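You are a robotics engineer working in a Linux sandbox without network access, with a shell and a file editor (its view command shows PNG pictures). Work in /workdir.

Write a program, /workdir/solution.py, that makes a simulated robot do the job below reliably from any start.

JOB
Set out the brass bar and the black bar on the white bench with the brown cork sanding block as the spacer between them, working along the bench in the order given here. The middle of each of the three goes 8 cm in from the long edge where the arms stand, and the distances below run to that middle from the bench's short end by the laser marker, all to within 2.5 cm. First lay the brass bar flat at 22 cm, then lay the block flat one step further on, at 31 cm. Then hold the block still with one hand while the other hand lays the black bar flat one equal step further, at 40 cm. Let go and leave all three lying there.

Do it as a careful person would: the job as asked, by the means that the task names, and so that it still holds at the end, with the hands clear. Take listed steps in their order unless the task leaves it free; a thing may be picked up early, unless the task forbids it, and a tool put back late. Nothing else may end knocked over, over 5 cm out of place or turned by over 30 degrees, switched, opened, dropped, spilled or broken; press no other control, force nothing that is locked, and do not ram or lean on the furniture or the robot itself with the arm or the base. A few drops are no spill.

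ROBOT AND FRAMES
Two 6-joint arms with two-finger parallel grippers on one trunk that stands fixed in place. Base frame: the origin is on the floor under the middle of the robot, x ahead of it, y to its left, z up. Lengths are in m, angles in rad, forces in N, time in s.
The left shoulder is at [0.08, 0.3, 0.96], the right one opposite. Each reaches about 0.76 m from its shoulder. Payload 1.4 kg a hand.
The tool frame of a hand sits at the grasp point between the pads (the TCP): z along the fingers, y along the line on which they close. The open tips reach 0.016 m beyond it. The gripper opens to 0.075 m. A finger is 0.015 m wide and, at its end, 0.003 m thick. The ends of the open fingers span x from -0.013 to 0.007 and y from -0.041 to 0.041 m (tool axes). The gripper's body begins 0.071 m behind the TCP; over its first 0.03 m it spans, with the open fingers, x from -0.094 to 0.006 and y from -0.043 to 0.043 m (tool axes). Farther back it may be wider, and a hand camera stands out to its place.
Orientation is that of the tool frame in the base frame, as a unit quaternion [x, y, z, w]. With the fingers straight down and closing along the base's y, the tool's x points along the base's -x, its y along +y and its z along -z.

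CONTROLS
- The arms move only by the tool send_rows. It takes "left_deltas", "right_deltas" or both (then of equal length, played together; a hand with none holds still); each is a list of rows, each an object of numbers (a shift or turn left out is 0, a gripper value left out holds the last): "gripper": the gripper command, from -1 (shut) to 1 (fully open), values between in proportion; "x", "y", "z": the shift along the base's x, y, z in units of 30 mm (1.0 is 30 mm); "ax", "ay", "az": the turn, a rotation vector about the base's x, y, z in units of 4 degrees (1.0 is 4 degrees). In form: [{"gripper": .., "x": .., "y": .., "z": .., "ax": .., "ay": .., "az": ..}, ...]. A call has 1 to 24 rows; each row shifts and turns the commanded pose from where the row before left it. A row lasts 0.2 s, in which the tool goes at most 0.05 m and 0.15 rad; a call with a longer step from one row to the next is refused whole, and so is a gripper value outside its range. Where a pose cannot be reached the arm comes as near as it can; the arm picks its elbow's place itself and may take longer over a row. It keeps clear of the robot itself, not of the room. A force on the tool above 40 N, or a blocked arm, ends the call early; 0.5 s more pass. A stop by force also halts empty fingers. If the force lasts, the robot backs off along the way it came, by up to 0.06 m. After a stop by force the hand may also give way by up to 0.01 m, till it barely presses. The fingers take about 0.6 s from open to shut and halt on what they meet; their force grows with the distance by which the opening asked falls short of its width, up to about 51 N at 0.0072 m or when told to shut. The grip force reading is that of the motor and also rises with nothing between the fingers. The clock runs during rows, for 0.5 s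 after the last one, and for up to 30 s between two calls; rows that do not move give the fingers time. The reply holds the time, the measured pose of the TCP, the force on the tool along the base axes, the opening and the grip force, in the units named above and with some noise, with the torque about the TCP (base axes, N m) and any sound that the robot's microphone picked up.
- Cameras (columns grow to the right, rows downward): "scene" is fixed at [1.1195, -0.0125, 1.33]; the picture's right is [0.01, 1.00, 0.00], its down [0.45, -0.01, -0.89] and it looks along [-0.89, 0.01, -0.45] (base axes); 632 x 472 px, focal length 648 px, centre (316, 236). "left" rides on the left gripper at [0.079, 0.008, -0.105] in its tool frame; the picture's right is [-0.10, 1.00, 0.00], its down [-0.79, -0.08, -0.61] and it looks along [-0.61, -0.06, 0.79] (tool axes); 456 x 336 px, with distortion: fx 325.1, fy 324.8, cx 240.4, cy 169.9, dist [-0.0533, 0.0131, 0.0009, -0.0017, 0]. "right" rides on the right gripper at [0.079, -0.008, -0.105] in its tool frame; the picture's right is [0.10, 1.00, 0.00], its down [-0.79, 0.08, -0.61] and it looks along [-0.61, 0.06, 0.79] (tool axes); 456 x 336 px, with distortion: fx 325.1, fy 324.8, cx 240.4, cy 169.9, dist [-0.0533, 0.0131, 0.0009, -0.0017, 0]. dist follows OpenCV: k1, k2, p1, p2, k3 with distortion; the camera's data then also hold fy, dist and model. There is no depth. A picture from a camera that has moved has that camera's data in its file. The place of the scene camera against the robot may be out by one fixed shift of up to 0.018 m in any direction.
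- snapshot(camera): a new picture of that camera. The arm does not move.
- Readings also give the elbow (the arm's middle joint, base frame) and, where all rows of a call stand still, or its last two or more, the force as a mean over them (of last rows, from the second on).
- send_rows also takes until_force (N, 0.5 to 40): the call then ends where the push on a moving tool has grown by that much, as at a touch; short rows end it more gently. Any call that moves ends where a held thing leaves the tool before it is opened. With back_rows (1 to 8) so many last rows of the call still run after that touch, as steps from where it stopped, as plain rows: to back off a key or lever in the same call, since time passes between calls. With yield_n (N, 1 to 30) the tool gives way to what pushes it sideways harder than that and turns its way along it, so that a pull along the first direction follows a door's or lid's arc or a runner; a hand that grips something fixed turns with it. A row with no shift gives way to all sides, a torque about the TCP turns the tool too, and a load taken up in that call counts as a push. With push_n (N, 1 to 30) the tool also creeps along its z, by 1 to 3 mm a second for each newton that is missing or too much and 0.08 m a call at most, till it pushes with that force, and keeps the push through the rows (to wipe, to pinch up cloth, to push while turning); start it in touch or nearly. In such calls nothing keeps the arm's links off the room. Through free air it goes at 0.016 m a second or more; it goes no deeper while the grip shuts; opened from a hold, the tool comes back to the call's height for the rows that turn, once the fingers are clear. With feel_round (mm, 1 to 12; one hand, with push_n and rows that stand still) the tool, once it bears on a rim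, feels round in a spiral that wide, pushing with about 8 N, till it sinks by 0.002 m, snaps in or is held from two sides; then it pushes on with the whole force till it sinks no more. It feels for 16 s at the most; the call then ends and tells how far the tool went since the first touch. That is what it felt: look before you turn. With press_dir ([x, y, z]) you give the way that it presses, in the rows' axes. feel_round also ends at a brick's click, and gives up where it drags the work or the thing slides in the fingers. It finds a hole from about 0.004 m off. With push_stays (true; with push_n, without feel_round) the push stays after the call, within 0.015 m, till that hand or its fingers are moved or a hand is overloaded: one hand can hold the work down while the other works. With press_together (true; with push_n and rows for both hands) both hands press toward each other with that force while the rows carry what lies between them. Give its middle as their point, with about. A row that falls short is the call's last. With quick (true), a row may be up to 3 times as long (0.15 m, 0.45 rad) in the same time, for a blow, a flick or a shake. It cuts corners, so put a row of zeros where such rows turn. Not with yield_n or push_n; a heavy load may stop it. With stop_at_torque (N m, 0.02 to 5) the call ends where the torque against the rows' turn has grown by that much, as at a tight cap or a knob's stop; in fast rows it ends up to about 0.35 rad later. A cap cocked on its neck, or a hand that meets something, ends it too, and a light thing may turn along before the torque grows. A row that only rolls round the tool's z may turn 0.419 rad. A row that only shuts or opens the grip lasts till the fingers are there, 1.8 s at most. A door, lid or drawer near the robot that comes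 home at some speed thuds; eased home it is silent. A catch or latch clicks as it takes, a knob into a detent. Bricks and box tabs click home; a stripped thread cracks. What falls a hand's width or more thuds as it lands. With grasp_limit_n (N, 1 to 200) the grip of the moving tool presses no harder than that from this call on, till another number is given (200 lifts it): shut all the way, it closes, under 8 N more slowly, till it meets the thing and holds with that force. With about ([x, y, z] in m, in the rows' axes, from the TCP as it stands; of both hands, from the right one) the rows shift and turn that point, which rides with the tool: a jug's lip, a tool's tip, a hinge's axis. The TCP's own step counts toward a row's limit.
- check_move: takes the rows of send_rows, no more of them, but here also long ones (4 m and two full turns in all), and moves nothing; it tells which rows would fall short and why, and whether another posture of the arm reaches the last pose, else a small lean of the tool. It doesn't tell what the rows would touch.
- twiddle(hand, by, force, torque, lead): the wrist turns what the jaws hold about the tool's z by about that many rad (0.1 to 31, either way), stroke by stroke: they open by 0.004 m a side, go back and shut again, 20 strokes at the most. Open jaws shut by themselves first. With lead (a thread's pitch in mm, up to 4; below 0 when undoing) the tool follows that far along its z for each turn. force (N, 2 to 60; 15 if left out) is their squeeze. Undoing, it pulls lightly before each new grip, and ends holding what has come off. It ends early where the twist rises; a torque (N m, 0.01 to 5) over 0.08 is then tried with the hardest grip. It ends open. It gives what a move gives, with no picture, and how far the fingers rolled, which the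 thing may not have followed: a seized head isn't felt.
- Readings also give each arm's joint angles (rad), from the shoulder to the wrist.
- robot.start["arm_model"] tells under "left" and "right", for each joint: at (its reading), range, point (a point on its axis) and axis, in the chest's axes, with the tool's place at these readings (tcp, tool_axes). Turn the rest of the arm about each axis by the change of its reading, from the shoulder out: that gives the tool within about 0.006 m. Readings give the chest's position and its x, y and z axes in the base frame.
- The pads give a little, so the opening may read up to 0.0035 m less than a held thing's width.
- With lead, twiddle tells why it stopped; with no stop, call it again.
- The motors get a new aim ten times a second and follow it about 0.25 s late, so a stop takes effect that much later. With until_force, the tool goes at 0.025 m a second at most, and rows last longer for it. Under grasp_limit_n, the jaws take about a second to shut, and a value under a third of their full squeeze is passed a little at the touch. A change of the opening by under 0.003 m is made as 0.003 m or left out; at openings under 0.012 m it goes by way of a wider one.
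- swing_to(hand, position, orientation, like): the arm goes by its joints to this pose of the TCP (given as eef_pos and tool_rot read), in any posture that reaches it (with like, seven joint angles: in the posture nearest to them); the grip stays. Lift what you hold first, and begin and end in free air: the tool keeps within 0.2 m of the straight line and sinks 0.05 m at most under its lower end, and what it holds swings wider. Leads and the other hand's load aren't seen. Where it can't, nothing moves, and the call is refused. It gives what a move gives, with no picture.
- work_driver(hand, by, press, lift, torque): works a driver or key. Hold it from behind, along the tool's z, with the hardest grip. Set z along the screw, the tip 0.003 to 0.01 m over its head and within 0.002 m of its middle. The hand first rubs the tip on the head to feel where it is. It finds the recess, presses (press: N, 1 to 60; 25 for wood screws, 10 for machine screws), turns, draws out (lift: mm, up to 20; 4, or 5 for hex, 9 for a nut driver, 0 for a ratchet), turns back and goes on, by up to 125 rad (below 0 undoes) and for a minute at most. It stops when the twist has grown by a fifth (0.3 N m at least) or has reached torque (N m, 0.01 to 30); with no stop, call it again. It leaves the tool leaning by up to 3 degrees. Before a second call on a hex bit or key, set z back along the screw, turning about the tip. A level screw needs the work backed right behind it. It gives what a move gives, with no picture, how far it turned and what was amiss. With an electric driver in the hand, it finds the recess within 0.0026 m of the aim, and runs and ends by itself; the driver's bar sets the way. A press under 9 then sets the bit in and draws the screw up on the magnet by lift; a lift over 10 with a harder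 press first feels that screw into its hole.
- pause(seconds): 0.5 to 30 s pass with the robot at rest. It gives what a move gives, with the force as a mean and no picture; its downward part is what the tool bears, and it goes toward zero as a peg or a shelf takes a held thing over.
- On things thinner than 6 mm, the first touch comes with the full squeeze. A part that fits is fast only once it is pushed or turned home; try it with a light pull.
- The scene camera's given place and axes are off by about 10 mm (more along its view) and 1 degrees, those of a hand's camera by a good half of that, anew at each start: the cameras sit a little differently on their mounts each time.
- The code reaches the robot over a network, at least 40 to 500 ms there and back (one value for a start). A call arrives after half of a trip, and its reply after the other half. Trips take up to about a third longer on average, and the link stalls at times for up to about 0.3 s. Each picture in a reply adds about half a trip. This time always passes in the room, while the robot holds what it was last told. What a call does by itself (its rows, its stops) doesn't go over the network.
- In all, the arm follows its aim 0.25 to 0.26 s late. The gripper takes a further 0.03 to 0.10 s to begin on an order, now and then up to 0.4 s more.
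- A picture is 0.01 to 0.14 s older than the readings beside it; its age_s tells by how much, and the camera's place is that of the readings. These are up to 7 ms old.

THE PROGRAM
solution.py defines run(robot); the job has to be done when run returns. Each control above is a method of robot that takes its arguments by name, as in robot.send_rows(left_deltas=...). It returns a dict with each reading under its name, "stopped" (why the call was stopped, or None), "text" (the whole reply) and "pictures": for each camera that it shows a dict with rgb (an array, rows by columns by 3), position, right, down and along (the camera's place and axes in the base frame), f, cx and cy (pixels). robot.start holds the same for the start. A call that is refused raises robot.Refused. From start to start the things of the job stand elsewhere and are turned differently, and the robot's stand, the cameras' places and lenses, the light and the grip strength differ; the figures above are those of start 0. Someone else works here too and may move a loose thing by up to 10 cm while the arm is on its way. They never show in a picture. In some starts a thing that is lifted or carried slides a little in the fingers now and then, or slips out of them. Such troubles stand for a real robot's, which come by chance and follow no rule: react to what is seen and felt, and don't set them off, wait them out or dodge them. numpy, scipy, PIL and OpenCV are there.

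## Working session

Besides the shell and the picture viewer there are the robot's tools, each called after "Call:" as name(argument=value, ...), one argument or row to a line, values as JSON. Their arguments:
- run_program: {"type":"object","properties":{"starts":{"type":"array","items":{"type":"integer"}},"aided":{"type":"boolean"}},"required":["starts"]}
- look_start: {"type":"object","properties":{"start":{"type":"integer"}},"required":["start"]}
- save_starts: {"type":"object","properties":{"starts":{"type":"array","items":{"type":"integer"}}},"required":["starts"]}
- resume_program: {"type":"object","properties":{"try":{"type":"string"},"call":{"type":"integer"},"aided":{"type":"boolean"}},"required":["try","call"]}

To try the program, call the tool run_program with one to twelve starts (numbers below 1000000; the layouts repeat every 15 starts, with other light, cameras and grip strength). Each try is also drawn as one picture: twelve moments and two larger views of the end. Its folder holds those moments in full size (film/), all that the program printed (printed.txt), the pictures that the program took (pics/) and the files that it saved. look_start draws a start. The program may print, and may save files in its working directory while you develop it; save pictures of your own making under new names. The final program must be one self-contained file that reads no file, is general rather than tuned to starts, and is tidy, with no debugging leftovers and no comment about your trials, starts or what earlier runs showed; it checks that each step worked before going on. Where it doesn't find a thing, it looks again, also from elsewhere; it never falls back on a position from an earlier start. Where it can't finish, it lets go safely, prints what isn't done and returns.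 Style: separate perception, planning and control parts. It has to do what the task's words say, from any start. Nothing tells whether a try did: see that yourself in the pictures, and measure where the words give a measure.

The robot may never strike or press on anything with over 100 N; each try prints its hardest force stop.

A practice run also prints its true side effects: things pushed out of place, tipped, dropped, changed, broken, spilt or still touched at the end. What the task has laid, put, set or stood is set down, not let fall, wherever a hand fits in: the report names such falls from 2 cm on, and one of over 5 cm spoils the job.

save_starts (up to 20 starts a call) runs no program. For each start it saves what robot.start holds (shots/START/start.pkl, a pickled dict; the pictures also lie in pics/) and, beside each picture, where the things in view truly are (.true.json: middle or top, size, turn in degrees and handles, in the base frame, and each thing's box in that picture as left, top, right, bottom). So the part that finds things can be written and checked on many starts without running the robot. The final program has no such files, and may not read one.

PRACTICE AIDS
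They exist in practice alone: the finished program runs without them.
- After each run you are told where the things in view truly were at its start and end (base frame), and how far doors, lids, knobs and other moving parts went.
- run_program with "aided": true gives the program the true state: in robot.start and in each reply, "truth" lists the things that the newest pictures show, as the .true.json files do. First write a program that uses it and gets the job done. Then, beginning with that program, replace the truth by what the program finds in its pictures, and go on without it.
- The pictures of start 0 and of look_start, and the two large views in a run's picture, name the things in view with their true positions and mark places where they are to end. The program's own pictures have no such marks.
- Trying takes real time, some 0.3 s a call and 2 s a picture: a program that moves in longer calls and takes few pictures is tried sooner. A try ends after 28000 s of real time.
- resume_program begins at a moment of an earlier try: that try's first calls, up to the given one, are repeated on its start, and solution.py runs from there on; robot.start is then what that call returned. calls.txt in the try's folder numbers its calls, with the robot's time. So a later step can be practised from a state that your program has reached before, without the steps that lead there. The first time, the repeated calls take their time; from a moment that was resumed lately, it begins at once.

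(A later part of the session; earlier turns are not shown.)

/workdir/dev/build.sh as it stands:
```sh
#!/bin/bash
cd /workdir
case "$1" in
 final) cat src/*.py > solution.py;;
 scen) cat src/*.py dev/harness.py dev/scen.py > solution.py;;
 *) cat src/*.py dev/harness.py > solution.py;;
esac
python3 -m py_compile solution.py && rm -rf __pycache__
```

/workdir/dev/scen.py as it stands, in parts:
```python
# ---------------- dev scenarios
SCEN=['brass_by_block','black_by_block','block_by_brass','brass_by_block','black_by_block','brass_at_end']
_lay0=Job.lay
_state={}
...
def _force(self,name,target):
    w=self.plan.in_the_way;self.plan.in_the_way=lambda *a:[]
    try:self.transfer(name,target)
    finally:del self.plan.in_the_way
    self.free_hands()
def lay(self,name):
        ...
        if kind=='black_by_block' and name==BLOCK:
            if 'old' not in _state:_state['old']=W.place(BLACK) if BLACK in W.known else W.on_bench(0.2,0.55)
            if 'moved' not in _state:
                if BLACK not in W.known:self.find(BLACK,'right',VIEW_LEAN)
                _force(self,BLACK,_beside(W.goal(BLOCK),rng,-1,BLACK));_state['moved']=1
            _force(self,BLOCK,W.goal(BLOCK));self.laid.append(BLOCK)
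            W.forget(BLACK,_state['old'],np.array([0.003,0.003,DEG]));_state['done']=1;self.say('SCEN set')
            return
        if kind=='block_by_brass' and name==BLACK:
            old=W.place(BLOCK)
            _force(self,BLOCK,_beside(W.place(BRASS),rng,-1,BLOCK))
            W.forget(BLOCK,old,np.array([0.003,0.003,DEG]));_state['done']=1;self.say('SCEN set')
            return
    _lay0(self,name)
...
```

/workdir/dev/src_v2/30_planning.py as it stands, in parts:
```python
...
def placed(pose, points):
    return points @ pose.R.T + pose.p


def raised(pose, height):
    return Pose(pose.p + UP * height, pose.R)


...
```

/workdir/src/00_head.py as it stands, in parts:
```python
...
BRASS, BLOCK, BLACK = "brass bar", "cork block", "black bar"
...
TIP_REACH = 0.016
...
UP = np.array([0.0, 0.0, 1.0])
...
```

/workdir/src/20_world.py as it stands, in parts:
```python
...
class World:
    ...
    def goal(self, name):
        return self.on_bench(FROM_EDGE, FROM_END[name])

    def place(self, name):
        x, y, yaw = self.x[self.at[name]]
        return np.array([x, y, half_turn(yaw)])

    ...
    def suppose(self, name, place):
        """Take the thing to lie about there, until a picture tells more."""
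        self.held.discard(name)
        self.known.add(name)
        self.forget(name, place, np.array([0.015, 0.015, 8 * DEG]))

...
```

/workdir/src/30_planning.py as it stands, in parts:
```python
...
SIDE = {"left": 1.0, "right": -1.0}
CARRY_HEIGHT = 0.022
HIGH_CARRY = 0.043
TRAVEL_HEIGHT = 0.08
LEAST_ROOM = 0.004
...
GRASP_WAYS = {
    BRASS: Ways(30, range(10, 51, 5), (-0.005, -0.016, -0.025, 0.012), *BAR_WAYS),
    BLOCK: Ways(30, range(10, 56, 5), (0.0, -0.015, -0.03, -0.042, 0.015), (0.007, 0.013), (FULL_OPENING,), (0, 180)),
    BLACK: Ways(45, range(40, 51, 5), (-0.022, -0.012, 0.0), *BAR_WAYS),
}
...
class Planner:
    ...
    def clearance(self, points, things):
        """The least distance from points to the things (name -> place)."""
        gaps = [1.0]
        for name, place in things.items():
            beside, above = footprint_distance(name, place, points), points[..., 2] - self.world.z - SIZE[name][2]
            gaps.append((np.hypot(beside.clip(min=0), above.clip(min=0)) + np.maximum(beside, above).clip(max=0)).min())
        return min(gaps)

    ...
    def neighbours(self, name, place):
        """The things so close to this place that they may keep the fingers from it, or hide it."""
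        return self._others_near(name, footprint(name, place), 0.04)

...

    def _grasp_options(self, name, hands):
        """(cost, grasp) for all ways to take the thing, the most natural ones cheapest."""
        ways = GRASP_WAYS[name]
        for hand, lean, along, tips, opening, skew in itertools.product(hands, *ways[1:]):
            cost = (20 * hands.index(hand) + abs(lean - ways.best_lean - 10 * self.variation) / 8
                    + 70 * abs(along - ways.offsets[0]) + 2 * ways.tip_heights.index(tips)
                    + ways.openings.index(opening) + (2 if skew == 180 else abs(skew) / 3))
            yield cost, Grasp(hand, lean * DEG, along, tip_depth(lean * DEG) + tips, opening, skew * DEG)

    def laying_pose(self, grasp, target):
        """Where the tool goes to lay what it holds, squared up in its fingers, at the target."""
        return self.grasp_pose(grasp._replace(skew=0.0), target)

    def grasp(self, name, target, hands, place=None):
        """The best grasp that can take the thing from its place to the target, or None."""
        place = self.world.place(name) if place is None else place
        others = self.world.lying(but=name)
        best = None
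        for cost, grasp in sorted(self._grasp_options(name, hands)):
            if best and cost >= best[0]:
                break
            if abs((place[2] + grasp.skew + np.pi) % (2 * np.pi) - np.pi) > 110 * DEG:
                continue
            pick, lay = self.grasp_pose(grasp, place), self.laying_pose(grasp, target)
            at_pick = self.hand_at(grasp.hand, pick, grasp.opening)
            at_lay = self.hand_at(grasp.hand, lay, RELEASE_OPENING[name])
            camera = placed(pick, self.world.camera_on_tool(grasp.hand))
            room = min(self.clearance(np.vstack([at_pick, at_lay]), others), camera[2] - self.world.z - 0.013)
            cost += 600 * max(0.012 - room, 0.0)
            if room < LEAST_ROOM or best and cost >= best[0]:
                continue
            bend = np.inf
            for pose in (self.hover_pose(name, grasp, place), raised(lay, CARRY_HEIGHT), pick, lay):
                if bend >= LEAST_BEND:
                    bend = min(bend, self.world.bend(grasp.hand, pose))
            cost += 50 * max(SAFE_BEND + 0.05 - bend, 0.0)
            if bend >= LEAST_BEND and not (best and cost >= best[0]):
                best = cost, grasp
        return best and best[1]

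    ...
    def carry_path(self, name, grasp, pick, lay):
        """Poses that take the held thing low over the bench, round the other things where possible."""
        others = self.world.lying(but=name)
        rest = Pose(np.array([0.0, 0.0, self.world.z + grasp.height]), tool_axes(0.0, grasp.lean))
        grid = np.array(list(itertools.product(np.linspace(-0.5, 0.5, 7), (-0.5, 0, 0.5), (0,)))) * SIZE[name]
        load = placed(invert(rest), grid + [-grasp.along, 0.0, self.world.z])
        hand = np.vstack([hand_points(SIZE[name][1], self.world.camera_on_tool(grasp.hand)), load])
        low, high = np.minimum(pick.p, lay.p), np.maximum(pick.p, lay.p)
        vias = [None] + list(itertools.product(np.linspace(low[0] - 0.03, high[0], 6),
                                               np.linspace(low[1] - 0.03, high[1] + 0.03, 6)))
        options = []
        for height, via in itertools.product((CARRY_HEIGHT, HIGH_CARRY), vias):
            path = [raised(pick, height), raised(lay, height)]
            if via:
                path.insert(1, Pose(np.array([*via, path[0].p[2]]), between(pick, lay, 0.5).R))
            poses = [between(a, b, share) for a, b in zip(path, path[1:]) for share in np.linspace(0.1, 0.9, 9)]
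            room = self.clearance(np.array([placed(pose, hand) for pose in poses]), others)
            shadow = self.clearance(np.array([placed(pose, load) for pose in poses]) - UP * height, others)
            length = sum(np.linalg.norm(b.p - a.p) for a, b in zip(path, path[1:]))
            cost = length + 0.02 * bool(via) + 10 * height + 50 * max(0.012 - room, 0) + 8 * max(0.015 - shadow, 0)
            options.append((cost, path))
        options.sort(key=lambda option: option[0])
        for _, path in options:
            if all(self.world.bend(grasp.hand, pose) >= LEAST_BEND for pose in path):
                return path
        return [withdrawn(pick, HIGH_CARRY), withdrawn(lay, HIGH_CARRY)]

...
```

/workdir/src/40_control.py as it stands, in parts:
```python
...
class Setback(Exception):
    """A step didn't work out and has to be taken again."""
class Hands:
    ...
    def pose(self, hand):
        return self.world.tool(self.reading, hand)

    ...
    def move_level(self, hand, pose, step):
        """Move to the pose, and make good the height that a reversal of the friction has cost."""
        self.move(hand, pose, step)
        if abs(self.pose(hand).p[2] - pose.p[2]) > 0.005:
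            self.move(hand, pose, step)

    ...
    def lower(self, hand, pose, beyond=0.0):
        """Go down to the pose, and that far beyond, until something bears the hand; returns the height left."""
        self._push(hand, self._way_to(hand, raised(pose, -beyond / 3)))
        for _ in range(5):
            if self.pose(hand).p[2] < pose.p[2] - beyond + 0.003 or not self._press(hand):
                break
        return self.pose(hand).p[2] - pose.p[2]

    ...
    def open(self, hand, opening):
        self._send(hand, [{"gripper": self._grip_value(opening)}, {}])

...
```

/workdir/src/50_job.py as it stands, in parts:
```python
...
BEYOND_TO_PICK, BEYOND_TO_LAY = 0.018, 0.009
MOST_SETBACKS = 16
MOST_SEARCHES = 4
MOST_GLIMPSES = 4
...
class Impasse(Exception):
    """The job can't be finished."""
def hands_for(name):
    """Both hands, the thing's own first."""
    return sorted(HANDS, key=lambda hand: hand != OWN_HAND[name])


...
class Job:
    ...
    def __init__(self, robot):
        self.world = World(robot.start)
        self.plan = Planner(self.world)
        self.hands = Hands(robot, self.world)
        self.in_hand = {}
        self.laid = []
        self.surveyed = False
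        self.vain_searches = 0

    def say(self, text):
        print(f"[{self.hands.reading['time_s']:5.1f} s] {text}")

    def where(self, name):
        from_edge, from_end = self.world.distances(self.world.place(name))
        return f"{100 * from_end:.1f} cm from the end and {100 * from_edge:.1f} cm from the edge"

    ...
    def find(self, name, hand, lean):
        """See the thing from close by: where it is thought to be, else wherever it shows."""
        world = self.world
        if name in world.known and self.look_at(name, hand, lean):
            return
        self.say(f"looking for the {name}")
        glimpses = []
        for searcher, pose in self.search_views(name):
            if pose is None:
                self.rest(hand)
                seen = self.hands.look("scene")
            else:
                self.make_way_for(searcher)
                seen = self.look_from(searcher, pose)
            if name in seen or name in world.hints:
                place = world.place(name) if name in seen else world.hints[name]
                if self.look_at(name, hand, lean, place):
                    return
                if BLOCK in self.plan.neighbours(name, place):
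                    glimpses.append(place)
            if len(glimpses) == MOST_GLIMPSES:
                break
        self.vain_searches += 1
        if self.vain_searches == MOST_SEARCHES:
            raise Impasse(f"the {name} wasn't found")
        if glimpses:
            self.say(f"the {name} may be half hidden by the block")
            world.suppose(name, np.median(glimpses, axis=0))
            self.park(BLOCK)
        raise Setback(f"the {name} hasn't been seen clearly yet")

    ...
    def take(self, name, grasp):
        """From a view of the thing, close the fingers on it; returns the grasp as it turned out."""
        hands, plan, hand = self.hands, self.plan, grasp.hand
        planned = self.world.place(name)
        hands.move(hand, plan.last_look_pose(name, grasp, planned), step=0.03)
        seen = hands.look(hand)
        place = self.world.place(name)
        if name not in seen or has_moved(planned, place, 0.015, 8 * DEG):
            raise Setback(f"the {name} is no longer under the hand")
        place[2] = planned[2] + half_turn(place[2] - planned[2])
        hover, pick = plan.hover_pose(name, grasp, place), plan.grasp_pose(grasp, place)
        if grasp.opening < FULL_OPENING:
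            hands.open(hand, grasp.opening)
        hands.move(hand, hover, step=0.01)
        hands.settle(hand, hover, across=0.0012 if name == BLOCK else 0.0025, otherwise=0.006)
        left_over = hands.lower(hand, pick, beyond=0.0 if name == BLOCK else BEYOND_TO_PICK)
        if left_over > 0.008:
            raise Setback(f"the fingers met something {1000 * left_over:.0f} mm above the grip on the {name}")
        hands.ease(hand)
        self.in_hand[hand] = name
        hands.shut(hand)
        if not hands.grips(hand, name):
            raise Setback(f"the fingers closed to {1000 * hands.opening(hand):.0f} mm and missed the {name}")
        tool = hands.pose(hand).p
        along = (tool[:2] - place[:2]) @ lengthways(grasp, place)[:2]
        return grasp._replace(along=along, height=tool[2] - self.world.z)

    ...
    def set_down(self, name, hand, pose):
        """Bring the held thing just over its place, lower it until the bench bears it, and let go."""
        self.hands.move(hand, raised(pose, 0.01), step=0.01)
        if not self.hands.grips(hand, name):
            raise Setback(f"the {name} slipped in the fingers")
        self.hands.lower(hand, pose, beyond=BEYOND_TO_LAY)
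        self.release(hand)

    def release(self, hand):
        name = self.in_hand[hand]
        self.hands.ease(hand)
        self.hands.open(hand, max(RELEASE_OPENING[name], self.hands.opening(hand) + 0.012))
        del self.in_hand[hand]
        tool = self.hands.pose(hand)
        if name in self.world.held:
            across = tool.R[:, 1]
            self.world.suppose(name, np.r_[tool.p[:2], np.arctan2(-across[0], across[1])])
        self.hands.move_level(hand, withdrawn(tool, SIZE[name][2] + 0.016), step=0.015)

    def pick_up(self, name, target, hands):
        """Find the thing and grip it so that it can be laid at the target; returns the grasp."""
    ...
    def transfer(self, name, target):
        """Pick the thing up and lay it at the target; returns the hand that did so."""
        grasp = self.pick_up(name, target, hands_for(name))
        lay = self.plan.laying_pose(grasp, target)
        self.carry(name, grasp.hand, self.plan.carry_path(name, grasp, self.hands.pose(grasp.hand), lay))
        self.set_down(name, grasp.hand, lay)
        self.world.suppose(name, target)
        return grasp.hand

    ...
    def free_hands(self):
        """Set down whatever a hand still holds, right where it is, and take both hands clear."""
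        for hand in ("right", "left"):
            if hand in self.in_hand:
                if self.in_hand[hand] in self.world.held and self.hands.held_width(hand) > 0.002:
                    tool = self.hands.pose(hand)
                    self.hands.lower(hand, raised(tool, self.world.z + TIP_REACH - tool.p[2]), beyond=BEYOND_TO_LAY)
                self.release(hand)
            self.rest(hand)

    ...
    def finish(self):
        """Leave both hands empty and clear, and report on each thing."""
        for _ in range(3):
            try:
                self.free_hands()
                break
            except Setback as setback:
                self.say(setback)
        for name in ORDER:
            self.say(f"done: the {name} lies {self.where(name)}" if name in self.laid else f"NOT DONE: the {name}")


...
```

```bash
cd /workdir; python3 - <<'E'
def sub(f,a,b):
    s=open(f).read(); assert s.count(a)==1,(f,a,s.count(a)); open(f,'w').write(s.replace(a,b))
sub('src/30_planning.py','''CARRY_HEIGHT = 0.022
HIGH_CARRY = 0.043
''','''LOW_CARRY, MIDDLE_CARRY, HIGH_CARRY = 0.022, 0.033, 0.044
SAG = 0.010
''')
sub('src/30_planning.py','raised(lay, CARRY_HEIGHT), pick, lay)','raised(lay, LOW_CARRY), pick, lay)')
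sub('src/30_planning.py','itertools.product((CARRY_HEIGHT, HIGH_CARRY), vias)','itertools.product((LOW_CARRY, MIDDLE_CARRY, HIGH_CARRY), vias)')
sub('src/30_planning.py','''            room = self.clearance(np.array([placed(pose, hand) for pose in poses]), others)
''','''            room = self.clearance(np.array([placed(pose, hand) for pose in poses]) - UP * SAG, others)
''')
sub('src/30_planning.py','''    def _grasp_options(self, name, hands):
        """(cost, grasp) for all ways to take the thing, the most natural ones cheapest."""
        ways = GRASP_WAYS[name]
''','''    def _grasp_options(self, name, hands, place):
        """(cost, grasp) for all ways to take the thing, the most natural ones cheapest.

        A skewed grip swings the thing round as it shuts, so it is only for a thing that lies free.
        """
        ways = GRASP_WAYS[name]
        if self.neighbours(name, place):
            ways = ways._replace(skews=(0, 180))
''')
sub('src/30_planning.py','self._grasp_options(name, hands))','self._grasp_options(name, hands, place))')
sub('src/50_job.py','''        if glimpses:
            self.say(f"the {name} may be half hidden by the block")
            world.suppose(name, np.median(glimpses, axis=0))
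''','''        if name != BLOCK and BLOCK in world.known:
            self.say(f"the {name} may be hidden by the block")
            world.suppose(name, np.median(glimpses or [world.place(BLOCK)], axis=0))
''')
sub('src/50_job.py','''        """See the thing from close by: where it is thought to be, else wherever it shows."""
''','''        """See the thing from close by: where it is thought to be, else wherever it shows.

        If a bar doesn't show clearly from anywhere, the block is moved in case that hides it.
        """
''')
sub('src/50_job.py','''        self.in_hand = {}
''','''        self.in_hand = {}
        self.gripped_at = {}
''')
sub('src/50_job.py','''        self.in_hand[hand] = name
''','''        self.in_hand[hand], self.gripped_at[hand] = name, hands.pose(hand)
''')
sub('src/50_job.py','''        self.hands.lower(hand, pose, beyond=BEYOND_TO_LAY)
        self.release(hand)

''','''        if self.hands.lower(hand, pose, beyond=BEYOND_TO_LAY) > HELD_UP:
            raise Setback(f"something lies where the {name} was to go")
        self.release(hand)

    def bring_down(self, hand):
        """Lower the held thing right where it is or, if something lies under it, where it was taken from."""
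        hands, origin, tool = self.hands, self.gripped_at[hand], self.hands.pose(hand)
        if hands.lower(hand, raised(tool, origin.p[2] - tool.p[2]), beyond=BEYOND_TO_LAY) > HELD_UP:
            hands.move_level(hand, raised(tool, origin.p[2] + HIGH_CARRY - tool.p[2]), step=0.015)
            hands.move_level(hand, raised(origin, HIGH_CARRY), step=0.02)
            hands.lower(hand, origin, beyond=BEYOND_TO_LAY)

''')
sub('src/50_job.py','''                    tool = self.hands.pose(hand)
                    self.hands.lower(hand, raised(tool, self.world.z + TIP_REACH - tool.p[2]), beyond=BEYOND_TO_LAY)
''','''                    self.bring_down(hand)
''')
sub('src/50_job.py','''        """Set down whatever a hand still holds, right where it is, and take both hands clear."""''','''        """Set down whatever a hand still holds, and take both hands clear."""''')
sub('src/50_job.py','''MOST_SETBACKS = 16
''','''HELD_UP = 0.018
MOST_SETBACKS = 16
''')
sub('src/50_job.py','''        grasp = self.pick_up(name, target, hands_for(name))
        lay = self.plan.laying_pose(grasp, target)
''','''        grasp = self.pick_up(name, target, hands_for(name))
        lay = self.plan.laying_pose(grasp, target)
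''')
E
grep -n "CARRY" src/*.py; export OMP_NUM_THREADS=1 OPENBLAS_NUM_THREADS=1; python3 dev/t14.py
```

```text
src/30_planning.py:11:LOW_CARRY, MIDDLE_CARRY, HIGH_CARRY = 0.022, 0.033, 0.044
src/30_planning.py:183:            for pose in (self.hover_pose(name, grasp, place), raised(lay, LOW_CARRY), pick, lay):
src/30_planning.py:213:        for height, via in itertools.product((LOW_CARRY, MIDDLE_CARRY, HIGH_CARRY), vias):
src/30_planning.py:227:        return [withdrawn(pick, HIGH_CARRY), withdrawn(lay, HIGH_CARRY)]
src/50_job.py:205:            hands.move_level(hand, raised(tool, origin.p[2] + HIGH_CARRY - tool.p[2]), step=0.015)
src/50_job.py:206:            hands.move_level(hand, raised(origin, HIGH_CARRY), step=0.02)
0 brass l l30 a-5 o40 s0 b1.56 v30 p3/22 0.0s | cork  l l35 a0 o75 s0 b0.99 v35 p3/22 0.0s | black r l45 a-22 o40 s0 b1.78 v42 p2/22 0.0s | hold l31 a40 gap 21
1 brass l l30 a-5 o40 s0 b1.34 v30 p3/22 0.0s | cork  l l35 a0 o75 s0 b1.07 v35 p3/22 0.0s | black r l45 a-22 o40 s0 b1.66 v42 p2/22 0.0s | hold l22 a40 gap 30
2 brass l l30 a-5 o40 s0 b1.55 v30 p2/22 0.0s | cork  l l35 a0 o75 s0 b1.10 v35 p3/22 0.0s | black r l45 a-22 o40 s0 b1.85 v42 p2/22 0.0s | hold l22 a40 gap 30
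3 brass l l30 a-5 o40 s0 b1.49 v30 p3/22 0.0s | cork  l l35 a0 o75 s0 b1.06 v35 p3/22 0.0s | black r l45 a-22 o40 s0 b1.78 v42 p2/22 0.0s | hold l13 a40 gap 38
4 brass l l30 a-5 o40 s0 b1.52 v30 p3/22 0.0s | cork  l l30 a0 o75 s0 b1.04 v30 p3/22 0.0s | black r l45 a-22 o40 s0 b1.65 v42 p2/22 0.0s | hold l13 a40 gap 38
5 brass l l30 a-5 o40 s0 b1.37 v30 p2/22 0.0s | cork  l l45 a0 o75 s0 b1.03 v42 p3/22 0.3s | black r l45 a-22 o40 s0 b1.72 v42 p2/22 0.0s | hold l31 a40 gap 21
6 brass l l30 a-5 o40 s0 b1.51 v30 p2/22 0.0s | cork  l l30 a0 o75 s0 b1.02 v30 p3/22 0.0s | black r l45 a-22 o40 s0 b2.02 v42 p2/22 0.0s | hold l10 a40 gap 40
7 brass l l30 a-5 o40 s0 b1.39 v30 p3/22 0.0s | cork  l l35 a0 o75 s0 b1.13 v35 p3/22 0.1s | black r l45 a-22 o40 s0 b2.00 v42 p2/22 0.0s | hold l22 a40 gap 30
8 brass l l30 a-5 o40 s0 b1.64 v30 p3/22 0.0s | cork  l l30 a0 o75 s0 b1.12 v30 p3/22 0.0s | black r l45 a-22 o40 s0 b2.03 v42 p2/22 0.0s | hold l22 a40 gap 30
9 brass l l30 a-5 o40 s0 b1.55 v30 p3/22 0.0s | cork  l l30 a0 o75 s0 b1.12 v30 p3/22 0.0s | black r l45 a-22 o40 s0 b1.85 v42 p2/22 0.0s | hold l10 a40 gap 40
10 brass l l30 a-5 o40 s0 b1.64 v30 p2/22 0.0s | cork  l l35 a0 o75 s0 b1.10 v35 p3/22 0.0s | black r l45 a-22 o40 s0 b1.87 v42 p2/22 0.0s | hold l13 a40 gap 38
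11 brass l l30 a-5 o40 s0 b1.55 v30 p3/22 0.0s | cork  l l30 a0 o75 s0 b0.94 v30 p3/33 0.0s | black r l45 a-22 o40 s0 b1.94 v42 p2/22 0.0s | hold l25 a40 gap 27
12 brass l l30 a-5 o40 s0 b1.21 v30 p3/22 0.0s | cork  l l40 a0 o75 s0 b0.96 v40 p3/22 0.1s | black r l45 a-22 o40 s0 b1.59 v42 p2/22 0.0s | hold l25 a40 gap 27
13 brass l l30 a-25 o40 s0 b2.15 v30 p2/44 0.0s | cork  l l30 a0 o75 s0 b1.71 v30 p2/33 0.0s | black r l45 a-22 o40 s0 b2.28 v42 p2/22 0.0s | hold l10 a40 gap 40
14 brass l l30 a-5 o40 s0 b1.23 v30 p2/22 0.0s | cork  l l45 a0 o75 s0 b1.04 v42 p2/22 0.2s | black r l45 a-22 o40 s0 b1.43 v42 p2/22 0.0s | hold l22 a40 gap 30
```

```bash
cd /workdir; python3 - <<'E'
def sub(f,a,b):
    s=open(f).read(); assert s.count(a)==1,(f,a,s.count(a)); open(f,'w').write(s.replace(a,b))
sub('src/50_job.py','''        self.vain_searches += 1
        if self.vain_searches == MOST_SEARCHES:
            raise Impasse(f"the {name} wasn't found")
        if name != BLOCK and BLOCK in world.known:
''','''        world.known.discard(name)
        self.vain_searches += 1
        if self.vain_searches == MOST_SEARCHES:
            raise Impasse(f"the {name} wasn't found")
        if BLOCK in world.known and (glimpses or self.vain_searches == 1):
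''')
sub('src/50_job.py','''            self.say(f"done: the {name} lies {self.where(name)}" if name in self.laid else f"NOT DONE: the {name}")
''','''            done = name in self.laid and name in self.world.known
            self.say(f"done: the {name} lies {self.where(name)}" if done else f"NOT DONE: the {name}")
''')
sub('dev/scen.py',"SCEN=['brass_by_block','black_by_block','block_by_brass','brass_by_block','black_by_block','brass_at_end']","SCEN=['brass_by_block','black_by_block','block_on_goal','black_by_block','brass_by_block']")
sub('dev/scen.py',"""        if kind=='block_by_brass'""","""        if kind=='block_on_goal' and name==BRASS:
            _force(self,BLOCK,W.goal(BRASS)+[0.01,0.005,0]);W.held.add(BLOCK);_state['done']=1;self.say('SCEN set')
            self.plan.carry_path=lambda n,g,pick,lay:[raised(pick,0.05),raised(lay,0.05)]
            try:_lay0(self,name)
            finally:W.held.discard(BLOCK);del self.plan.carry_path
            return
        if kind=='block_by_brass'""")
E
sed -n 108,142p src/50_job.py; dev/build.sh scen
```

```text
    def find(self, name, hand, lean):
        """See the thing from close by: where it is thought to be, else wherever it shows.

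        If a bar doesn't show clearly from anywhere, the block is moved in case that hides it.
        """
        world = self.world
        if name in world.known and self.look_at(name, hand, lean):
            return
        self.say(f"looking for the {name}")
        glimpses = []
        for searcher, pose in self.search_views(name):
            if pose is None:
                self.rest(hand)
                seen = self.hands.look("scene")
            else:
                self.make_way_for(searcher)
                seen = self.look_from(searcher, pose)
            if name in seen or name in world.hints:
                place = world.place(name) if name in seen else world.hints[name]
                if self.look_at(name, hand, lean, place):
                    return
                if BLOCK in self.plan.neighbours(name, place):
                    glimpses.append(place)
            if len(glimpses) == MOST_GLIMPSES:
                break
        world.known.discard(name)
        self.vain_searches += 1
        if self.vain_searches == MOST_SEARCHES:
            raise Impasse(f"the {name} wasn't found")
        if BLOCK in world.known and (glimpses or self.vain_searches == 1):
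            self.say(f"the {name} may be hidden by the block")
            world.suppose(name, np.median(glimpses or [world.place(BLOCK)], axis=0))
            self.park(BLOCK)
        raise Setback(f"the {name} hasn't been seen clearly yet")
```

Call:
run_program(
  starts=[315,316,317,318,319,320,321,322,323,324,326,329],
  aided=true,
)

```text
start 315: the program ran to its end; ended at 248 s after 190 calls; force stops 0; side effects: none; picture: runs/019_start315/film.png
truly, at the start (base frame, m): brass bar middle [0.509, 0.174, 0.878], turned -90.0 degrees; white bench top top [0.7, -0.34, 0.875], turned -90.0 degrees; sanding block middle [0.577, 0.1, 0.89], turned 0.0 degrees; black aluminium bar middle [0.542, -0.143, 0.878], turned -90.0 degrees; bench brush middle [0.642, -0.32, 0.914], turned -87.0 degrees; sponge middle [0.73, -0.22, 0.891]
truly, at the end (base frame, m): brass bar middle [0.428, 0.066, 0.878], turned -90.0 degrees; white bench top top [0.7, -0.34, 0.875], turned -90.0 degrees; sanding block middle [0.425, -0.018, 0.89], turned 1.0 degrees; black aluminium bar middle [0.434, -0.11, 0.878], turned -90.0 degrees; bench brush middle [0.642, -0.32, 0.914], turned -87.0 degrees; sponge middle [0.73, -0.22, 0.891]
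SCEN block_on_goal
[ 53.0 s] SCEN set
[ 75.5 s] something lies where the brass bar was to go
[ 95.4 s] moving the cork block aside
[149.8 s] the brass bar lies 22.2 cm from the end and 8.0 cm from the edge
[186.0 s] the cork block lies 30.8 cm from the end and 7.7 cm from the edge
[222.9 s] holding the block
[244.8 s] the black bar lies 40.0 cm from the end and 8.6 cm from the edge
[247.6 s] done: the brass bar lies 22.2 cm from the end and 7.9 cm from the edge
[247.6 s] done: the cork block lies 30.8 cm from the end and 7.7 cm from the edge
[247.6 s] done: the black bar lies 39.9 cm from the end and 8.6 cm from the edge

start 316: the program ran to its end; ended at 228 s after 185 calls; force stops 0; side effects: none; picture: runs/019_start316/film.png
truly, at the start (base frame, m): brass bar middle [0.562, 0.239, 0.878], turned -90.0 degrees; sanding block middle [0.578, 0.126, 0.89], turned 0.0 degrees; black aluminium bar middle [0.531, -0.077, 0.878], turned -90.0 degrees; bench brush middle [0.642, -0.27, 0.914], turned -87.0 degrees; sponge middle [0.73, -0.17, 0.891]
truly, at the end (base frame, m): brass bar middle [0.431, 0.117, 0.878], turned -90.0 degrees; white bench top top [0.7, -0.29, 0.875], turned -90.0 degrees; sanding block middle [0.428, 0.027, 0.89], turned 0.0 degrees; black aluminium bar middle [0.435, -0.06, 0.878], turned -89.0 degrees; bench brush middle [0.642, -0.27, 0.914], turned -87.0 degrees
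SCEN brass_by_block
SCEN gap 5 ang 3 along 11 side -1
[ 76.7 s] SCEN set
[ 79.9 s] moving the cork block aside
[104.0 s] the brass bar had to be freed first
[135.8 s] the brass bar lies 22.1 cm from the end and 8.3 cm from the edge
[167.2 s] the cork block lies 31.0 cm from the end and 7.8 cm from the edge
[202.5 s] holding the block
[224.8 s] the black bar lies 39.7 cm from the end and 8.5 cm from the edge
[227.9 s] done: the brass bar lies 22.1 cm from the end and 8.1 cm from the edge
[227.9 s] done: the cork block lies 31.1 cm from the end and 7.8 cm from the edge
[227.9 s] done: the black bar lies 39.8 cm from the end and 8.5 cm from the edge

start 317: the program ran to its end; ended at 287 s after 193 calls; force stops 0; side effects: none; picture: runs/019_start317/film.png
truly, at the start (base frame, m): brass bar middle [0.525, 0.226, 0.878], turned -90.0 degrees; sanding block middle [0.573, 0.122, 0.89], turned 0.0 degrees; black aluminium bar middle [0.504, -0.105, 0.878], turned -90.0 degrees; bench brush middle [0.642, -0.27, 0.914], turned -87.0 degrees
truly, at the end (base frame, m): brass bar middle [0.433, 0.117, 0.878], turned -90.0 degrees; sanding block middle [0.432, 0.03, 0.89], turned -1.0 degrees; black aluminium bar middle [0.436, -0.05, 0.878], turned -88.0 degrees; bench brush middle [0.642, -0.27, 0.914], turned -87.0 degrees
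SCEN block_on_goal
[ 34.3 s] the cork block is no longer under the hand
[ 71.3 s] SCEN set
[ 96.5 s] something lies where the brass bar was to go
[118.4 s] moving the cork block aside
[181.7 s] the brass bar lies 22.3 cm from the end and 8.5 cm from the edge
[219.5 s] the cork block lies 31.0 cm from the end and 8.1 cm from the edge
[257.8 s] holding the block
[283.3 s] the black bar lies 39.0 cm from the end and 8.6 cm from the edge
[286.9 s] done: the brass bar lies 22.4 cm from the end and 8.3 cm from the edge
[286.9 s] done: the cork block lies 31.0 cm from the end and 8.2 cm from the edge
[286.9 s] done: the black bar lies 39.1 cm from the end and 8.6 cm from the edge

start 318: the program ran to its end; ended at 225 s after 186 calls; force stops 0; side effects: none; picture: runs/019_start318/film.png
truly, at the start (base frame, m): brass bar middle [0.541, 0.266, 0.878], turned -90.0 degrees; sanding block middle [0.6, 0.189, 0.89], turned 0.0 degrees; black aluminium bar middle [0.561, -0.189, 0.878], turned -90.0 degrees; bench brush middle [0.642, -0.22, 0.914], turned -87.0 degrees
truly, at the end (base frame, m): brass bar middle [0.431, 0.168, 0.878], turned -90.0 degrees; sanding block middle [0.428, 0.082, 0.89], turned 0.0 degrees; black aluminium bar middle [0.433, -0.01, 0.878], turned -90.0 degrees; bench brush middle [0.642, -0.22, 0.914], turned -87.0 degrees; index card middle [0.68, -0.46, 0.876], turned -88.0 degrees
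SCEN brass_by_block
SCEN gap 4 ang -3 along 28 side -1
[ 80.9 s] SCEN set
[ 84.1 s] moving the cork block aside
[100.2 s] the left hand was stopped (stopped in row 7 (left hand): the held thing left the tool; the commanded pose is now the measured one)
[136.6 s] the brass bar lies 22.1 cm from the end and 8.2 cm from the edge
[166.8 s] the cork block lies 30.8 cm from the end and 7.8 cm from the edge
[199.7 s] holding the block
[221.2 s] the black bar lies 39.9 cm from the end and 8.3 cm from the edge
[224.7 s] done: the brass bar lies 22.1 cm from the end and 8.0 cm from the edge
[224.7 s] done: the cork block lies 30.8 cm from the end and 7.8 cm from the edge
[224.7 s] done: the black bar lies 39.9 cm from the end and 8.3 cm from the edge

start 319: the program ran to its end; ended at 385 s after 248 calls; force stops 0; side effects: none; picture: runs/019_start319/film.png
truly, at the start (base frame, m): brass bar middle [0.536, 0.267, 0.878], turned -90.0 degrees; sanding block middle [0.573, 0.167, 0.89], turned 0.0 degrees; black aluminium bar middle [0.523, -0.063, 0.878], turned -90.0 degrees; bench brush middle [0.642, -0.22, 0.914], turned -87.0 degrees
truly, at the end (base frame, m): brass bar middle [0.429, 0.167, 0.878], turned -91.0 degrees; sanding block middle [0.585, 0.081, 0.89], turned 1.0 degrees; black aluminium bar middle [0.44, 0.032, 0.878], turned -106.0 degrees; bench brush middle [0.642, -0.22, 0.914], turned -87.0 degrees; index card middle [0.68, -0.46, 0.876], turned -88.0 degrees
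SCEN black_by_block
[ 32.2 s] the brass bar is no longer under the hand
[ 72.0 s] the brass bar lies 22.2 cm from the end and 8.1 cm from the edge
SCEN gap -0 ang -18 along 4 side -1
[140.9 s] SCEN set
[144.8 s] looking for the black bar
[155.6 s] no clear way to take the black bar where it goes
[167.1 s] moving the cork block aside
[202.5 s] the black bar had to be freed first
[209.6 s] the cork block has been moved to 30.6 cm from the end and 23.6 cm from the edge
[209.6 s] moving the black bar aside
[220.0 s] the black bar is no longer under the hand
[225.5 s] moving the black bar aside
[233.1 s] the black bar is no longer under the hand
[239.8 s] moving the black bar aside
[247.9 s] the black bar is no longer under the hand
[253.4 s] moving the black bar aside
[260.6 s] the black bar is no longer under the hand
[266.4 s] moving the black bar aside
[273.8 s] the black bar is no longer under the hand
[279.5 s] moving the black bar aside
[287.4 s] the black bar is no longer under the hand
[292.9 s] moving the black bar aside
[300.2 s] the black bar is no longer under the hand
[305.7 s] moving the black bar aside
[313.0 s] the black bar is no longer under the hand
[319.6 s] moving the black bar aside
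[327.7 s] the black bar is no longer under the hand
[333.3 s] moving the black bar aside
[340.6 s] the black bar is no longer under the hand
[346.1 s] moving the black bar aside
[353.6 s] the black bar is no longer under the hand
[358.9 s] moving the black bar aside
[366.4 s] the black bar is no longer under the hand
[371.9 s] moving the black bar aside
[379.3 s] the black bar is no longer under the hand
[379.3 s] giving up: too many setbacks
[384.9 s] done: the brass bar lies 22.2 cm from the end and 7.9 cm from the edge
[384.9 s] NOT DONE: the cork block
[384.9 s] NOT DONE: the black bar

start 320: the program ran to its end; ended at 319 s after 208 calls; force stops 0; side effects: none; picture: runs/019_start320/film.png
truly, at the start (base frame, m): brass bar middle [0.557, 0.241, 0.878], turned -90.0 degrees; sanding block middle [0.631, 0.126, 0.89], turned 0.0 degrees; black aluminium bar middle [0.557, -0.145, 0.878], turned -90.0 degrees; bench brush middle [0.692, -0.27, 0.914], turned -87.0 degrees
truly, at the end (base frame, m): brass bar middle [0.484, 0.119, 0.878], turned -90.0 degrees; sanding block middle [0.479, 0.034, 0.89], turned 1.0 degrees; black aluminium bar middle [0.485, -0.053, 0.878], turned -90.0 degrees; bench brush middle [0.692, -0.27, 0.914], turned -87.0 degrees
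SCEN brass_by_block
[ 37.9 s] the brass bar is no longer under the hand
SCEN gap -0 ang 7 along 21 side -1
[121.9 s] SCEN set
[126.2 s] moving the cork block aside
[158.8 s] the brass bar had to be freed first
[201.3 s] the brass bar lies 22.0 cm from the end and 8.5 cm from the edge
[243.9 s] the cork block lies 30.7 cm from the end and 7.8 cm from the edge
[286.2 s] holding the block
[314.6 s] the black bar lies 39.4 cm from the end and 8.6 cm from the edge
[318.4 s] done: the brass bar lies 22.0 cm from the end and 8.5 cm from the edge
[318.4 s] done: the cork block lies 30.7 cm from the end and 8.0 cm from the edge
[318.4 s] done: the black bar lies 39.4 cm from the end and 8.5 cm from the edge

start 321: the program ran to its end; ended at 275 s after 190 calls; force stops 0; side effects: none; picture: runs/019_start321/film.png
truly, at the start (base frame, m): brass bar middle [0.532, 0.225, 0.878], turned -90.0 degrees; sanding block middle [0.557, 0.117, 0.89], turned 0.0 degrees; black aluminium bar middle [0.514, -0.213, 0.878], turned -90.0 degrees; bench brush middle [0.592, -0.27, 0.914], turned -87.0 degrees; index card middle [0.63, -0.51, 0.876], turned -88.0 degrees
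truly, at the end (base frame, m): brass bar middle [0.379, 0.117, 0.878], turned -91.0 degrees; white bench top top [0.65, -0.29, 0.875], turned -90.0 degrees; sanding block middle [0.376, 0.029, 0.89], turned -1.0 degrees; black aluminium bar middle [0.381, -0.057, 0.878], turned -90.0 degrees; bench brush middle [0.592, -0.27, 0.914], turned -87.0 degrees; sponge middle [0.68, -0.17, 0.891]
SCEN brass_by_block
SCEN gap 5 ang -4 along 17 side -1
[ 91.3 s] SCEN set
[ 94.8 s] moving the cork block aside
[126.3 s] the brass bar had to be freed first
[165.7 s] the brass bar lies 22.1 cm from the end and 8.2 cm from the edge
[205.5 s] the cork block lies 31.0 cm from the end and 7.7 cm from the edge
[246.8 s] holding the block
[270.9 s] the black bar lies 39.7 cm from the end and 8.2 cm from the edge
[274.6 s] done: the brass bar lies 22.2 cm from the end and 8.0 cm from the edge
[274.6 s] done: the cork block lies 31.1 cm from the end and 7.7 cm from the edge
[274.6 s] done: the black bar lies 39.8 cm from the end and 8.2 cm from the edge

start 322: the program ran to its end; ended at 249 s after 203 calls; force stops 0; side effects: none; picture: runs/019_start322/film.png
truly, at the start (base frame, m): brass bar middle [0.553, 0.237, 0.878], turned -90.0 degrees; sanding block middle [0.576, 0.14, 0.89], turned 0.0 degrees; black aluminium bar middle [0.531, -0.288, 0.878], turned -90.0 degrees; bench brush middle [0.642, -0.27, 0.914], turned -87.0 degrees; sponge middle [0.73, -0.17, 0.891]
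truly, at the end (base frame, m): brass bar middle [0.429, 0.118, 0.878], turned -90.0 degrees; sanding block middle [0.426, 0.033, 0.89], turned 1.0 degrees; black aluminium bar middle [0.434, -0.055, 0.878], turned -87.0 degrees; bench brush middle [0.642, -0.27, 0.914], turned -87.0 degrees
truly, parts that move: parts scale tare button slides from 0 (shut) to 2 (open) mm: -0 at the start, -0 to -0 on the way, -0 at the end
SCEN brass_by_block
[ 28.0 s] the brass bar is no longer under the hand
SCEN gap -1 ang 11 along 9 side -1
[ 92.8 s] SCEN set
[ 97.5 s] no clear way to take the brass bar where it goes
[103.4 s] moving the cork block aside
[126.6 s] the brass bar had to be freed first
[158.2 s] the brass bar lies 22.1 cm from the end and 8.1 cm from the edge
[190.5 s] the cork block lies 30.7 cm from the end and 7.8 cm from the edge
[226.3 s] holding the block
[246.1 s] the black bar lies 39.4 cm from the end and 8.4 cm from the edge
[249.2 s] done: the brass bar lies 22.1 cm from the end and 8.0 cm from the edge
[249.2 s] done: the cork block lies 30.7 cm from the end and 7.8 cm from the edge
[249.2 s] done: the black bar lies 39.4 cm from the end and 8.4 cm from the edge

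start 323: the program ran to its end; ended at 271 s after 205 calls; force stops 0; side effects: none; picture: runs/019_start323/film.png
truly, at the start (base frame, m): brass bar middle [0.506, 0.217, 0.878], turned -90.0 degrees; white bench top top [0.7, -0.29, 0.875], turned -90.0 degrees; sanding block middle [0.555, 0.144, 0.89], turned 0.0 degrees; black aluminium bar middle [0.522, -0.274, 0.878], turned -90.0 degrees; bench brush middle [0.642, -0.27, 0.914], turned -87.0 degrees; index card middle [0.68, -0.51, 0.876], turned -88.0 degrees; sponge middle [0.73, -0.17, 0.891]
truly, at the end (base frame, m): brass bar middle [0.436, 0.117, 0.878], turned -90.0 degrees; white bench top top [0.7, -0.29, 0.875], turned -90.0 degrees; sanding block middle [0.43, 0.031, 0.89], turned 1.0 degrees; black aluminium bar middle [0.435, -0.056, 0.878], turned -90.0 degrees; bench brush middle [0.642, -0.27, 0.914], turned -87.0 degrees; index card middle [0.68, -0.51, 0.876], turned -88.0 degrees
SCEN block_on_goal
[ 52.1 s] SCEN set
[ 75.4 s] something lies where the brass bar was to go
[ 95.1 s] moving the cork block aside
[137.0 s] the left hand was stopped (stopped in row 2 (left hand): the held thing left the tool; the commanded pose is now the measured one)
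[176.0 s] the brass bar lies 22.1 cm from the end and 8.7 cm from the edge
[209.1 s] the cork block lies 30.9 cm from the end and 8.2 cm from the edge
[243.8 s] holding the block
[267.2 s] the black bar lies 39.5 cm from the end and 8.5 cm from the edge
[270.5 s] done: the brass bar lies 22.2 cm from the end and 8.6 cm from the edge
[270.5 s] done: the cork block lies 30.9 cm from the end and 8.1 cm from the edge
[270.5 s] done: the black bar lies 39.5 cm from the end and 8.5 cm from the edge

start 324: the program ran to its end; ended at 287 s after 228 calls; force stops 0; side effects: none; picture: runs/019_start324/film.png
truly, at the start (base frame, m): brass bar middle [0.524, 0.22, 0.878], turned -90.0 degrees; sanding block middle [0.552, 0.137, 0.89], turned 0.0 degrees; black aluminium bar middle [0.508, -0.111, 0.878], turned -90.0 degrees; bench brush middle [0.592, -0.27, 0.914], turned -87.0 degrees; index card middle [0.63, -0.51, 0.876], turned -88.0 degrees
truly, at the end (base frame, m): brass bar middle [0.38, 0.112, 0.878], turned -91.0 degrees; white bench top top [0.65, -0.29, 0.875], turned -90.0 degrees; sanding block middle [0.376, 0.034, 0.89], turned -1.0 degrees; black aluminium bar middle [0.385, -0.056, 0.878], turned -89.0 degrees; bench brush middle [0.592, -0.27, 0.914], turned -87.0 degrees; index card middle [0.63, -0.51, 0.876], turned -88.0 degrees; sponge middle [0.68, -0.17, 0.891]
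SCEN black_by_block
[ 49.4 s] the brass bar lies 22.8 cm from the end and 8.1 cm from the edge
SCEN gap 3 ang -5 along -10 side -1
[111.4 s] SCEN set
[114.8 s] looking for the black bar
[123.3 s] no clear way to take the black bar where it goes
[130.8 s] moving the cork block aside
[161.9 s] the black bar had to be freed first
[168.6 s] the cork block has been moved to 31.0 cm from the end and 23.4 cm from the edge
[168.6 s] moving the black bar aside
[231.7 s] the cork block lies 30.8 cm from the end and 7.8 cm from the edge
[262.4 s] holding the block
[283.9 s] the black bar lies 39.7 cm from the end and 8.7 cm from the edge
[286.9 s] done: the brass bar lies 22.7 cm from the end and 8.1 cm from the edge
[286.9 s] done: the cork block lies 30.8 cm from the end and 7.9 cm from the edge
[286.9 s] done: the black bar lies 39.6 cm from the end and 8.7 cm from the edge

start 326: the program ran to its end; ended at 332 s after 142 calls; force stops 0; side effects: none; picture: runs/019_start326/film.png
truly, at the start (base frame, m): brass bar middle [0.531, 0.296, 0.878], turned -90.0 degrees; sanding block middle [0.589, 0.186, 0.89], turned 0.0 degrees; black aluminium bar middle [0.533, -0.214, 0.878], turned -90.0 degrees; bench brush middle [0.692, -0.22, 0.914], turned -87.0 degrees
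truly, at the end (base frame, m): brass bar middle [0.483, 0.168, 0.878], turned -90.0 degrees; white bench top top [0.75, -0.24, 0.875], turned -90.0 degrees; sanding block middle [0.486, 0.08, 0.89], turned 0.0 degrees; black aluminium bar middle [0.481, 0.033, 0.878], turned -106.0 degrees; bench brush middle [0.692, -0.22, 0.914], turned -87.0 degrees
SCEN black_by_block
[ 71.3 s] the brass bar lies 22.0 cm from the end and 8.3 cm from the edge
SCEN gap -0 ang -17 along -2 side -1
[153.2 s] SCEN set
[156.5 s] the brass bar has been moved to 22.8 cm from the end and 3.5 cm from the edge
[191.2 s] the brass bar lies 22.2 cm from the end and 8.5 cm from the edge
[198.3 s] no clear way to take the cork block where it goes
[203.6 s] moving the black bar aside
[203.6 s] no free place for the black bar
[203.6 s] moving the black bar aside
[203.6 s] no free place for the black bar
[203.6 s] moving the black bar aside
[203.6 s] no free place for the black bar
[203.6 s] moving the black bar aside
[203.6 s] no free place for the black bar
[203.6 s] moving the black bar aside
[203.6 s] no free place for the black bar
[203.6 s] moving the black bar aside
[203.6 s] no free place for the black bar
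[203.6 s] moving the black bar aside
[203.6 s] no free place for the black bar
[203.6 s] moving the black bar aside
[203.6 s] no free place for the black bar
[203.6 s] moving the black bar aside
[203.6 s] no free place for the black bar
[203.6 s] moving the black bar aside
[203.6 s] no free place for the black bar
[203.6 s] moving the black bar aside
[203.6 s] no free place for the black bar
[203.6 s] moving the black bar aside
[203.6 s] no free place for the black bar
[203.6 s] moving the black bar aside
[203.6 s] no free place for the black bar
[203.6 s] moving the black bar aside
[203.6 s] no free place for the black bar
[203.6 s] moving the black bar aside
[203.6 s] no free place for the black bar
[203.6 s] giving up: too many setbacks
[203.6 s] done: the brass bar lies 22.1 cm from the end and 8.3 cm from the edge
[203.6 s] NOT DONE: the cork block
[203.6 s] NOT DONE: the black bar

start 329: the program ran to its end; ended at 277 s after 198 calls; force stops 0; side effects: none; picture: runs/019_start329/film.png
truly, at the start (base frame, m): brass bar middle [0.573, 0.214, 0.878], turned -90.0 degrees; sanding block middle [0.625, 0.114, 0.89], turned 0.0 degrees; black aluminium bar middle [0.591, -0.102, 0.878], turned -90.0 degrees; bench brush middle [0.642, -0.27, 0.914], turned -87.0 degrees; sponge middle [0.73, -0.17, 0.891]
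truly, at the end (base frame, m): brass bar middle [0.431, 0.117, 0.878], turned -91.0 degrees; white bench top top [0.7, -0.29, 0.875], turned -90.0 degrees; sanding block middle [0.431, 0.029, 0.89], turned 0.0 degrees; black aluminium bar middle [0.433, -0.059, 0.878], turned -90.0 degrees; bench brush middle [0.642, -0.27, 0.914], turned -87.0 degrees
SCEN brass_by_block
SCEN gap 7 ang -9 along -8 side -1
[ 95.0 s] SCEN set
[100.4 s] no clear way to take the brass bar where it goes
[107.2 s] moving the cork block aside
[136.2 s] the brass bar had to be freed first
[173.1 s] the brass bar lies 22.2 cm from the end and 8.2 cm from the edge
[208.1 s] the cork block lies 30.9 cm from the end and 8.1 cm from the edge
[249.7 s] holding the block
[273.2 s] the black bar lies 39.6 cm from the end and 8.2 cm from the edge
[276.7 s] done: the brass bar lies 22.1 cm from the end and 8.2 cm from the edge
[276.7 s] done: the cork block lies 30.9 cm from the end and 8.1 cm from the edge
[276.7 s] done: the black bar lies 39.7 cm from the end and 8.2 cm from the edge
```

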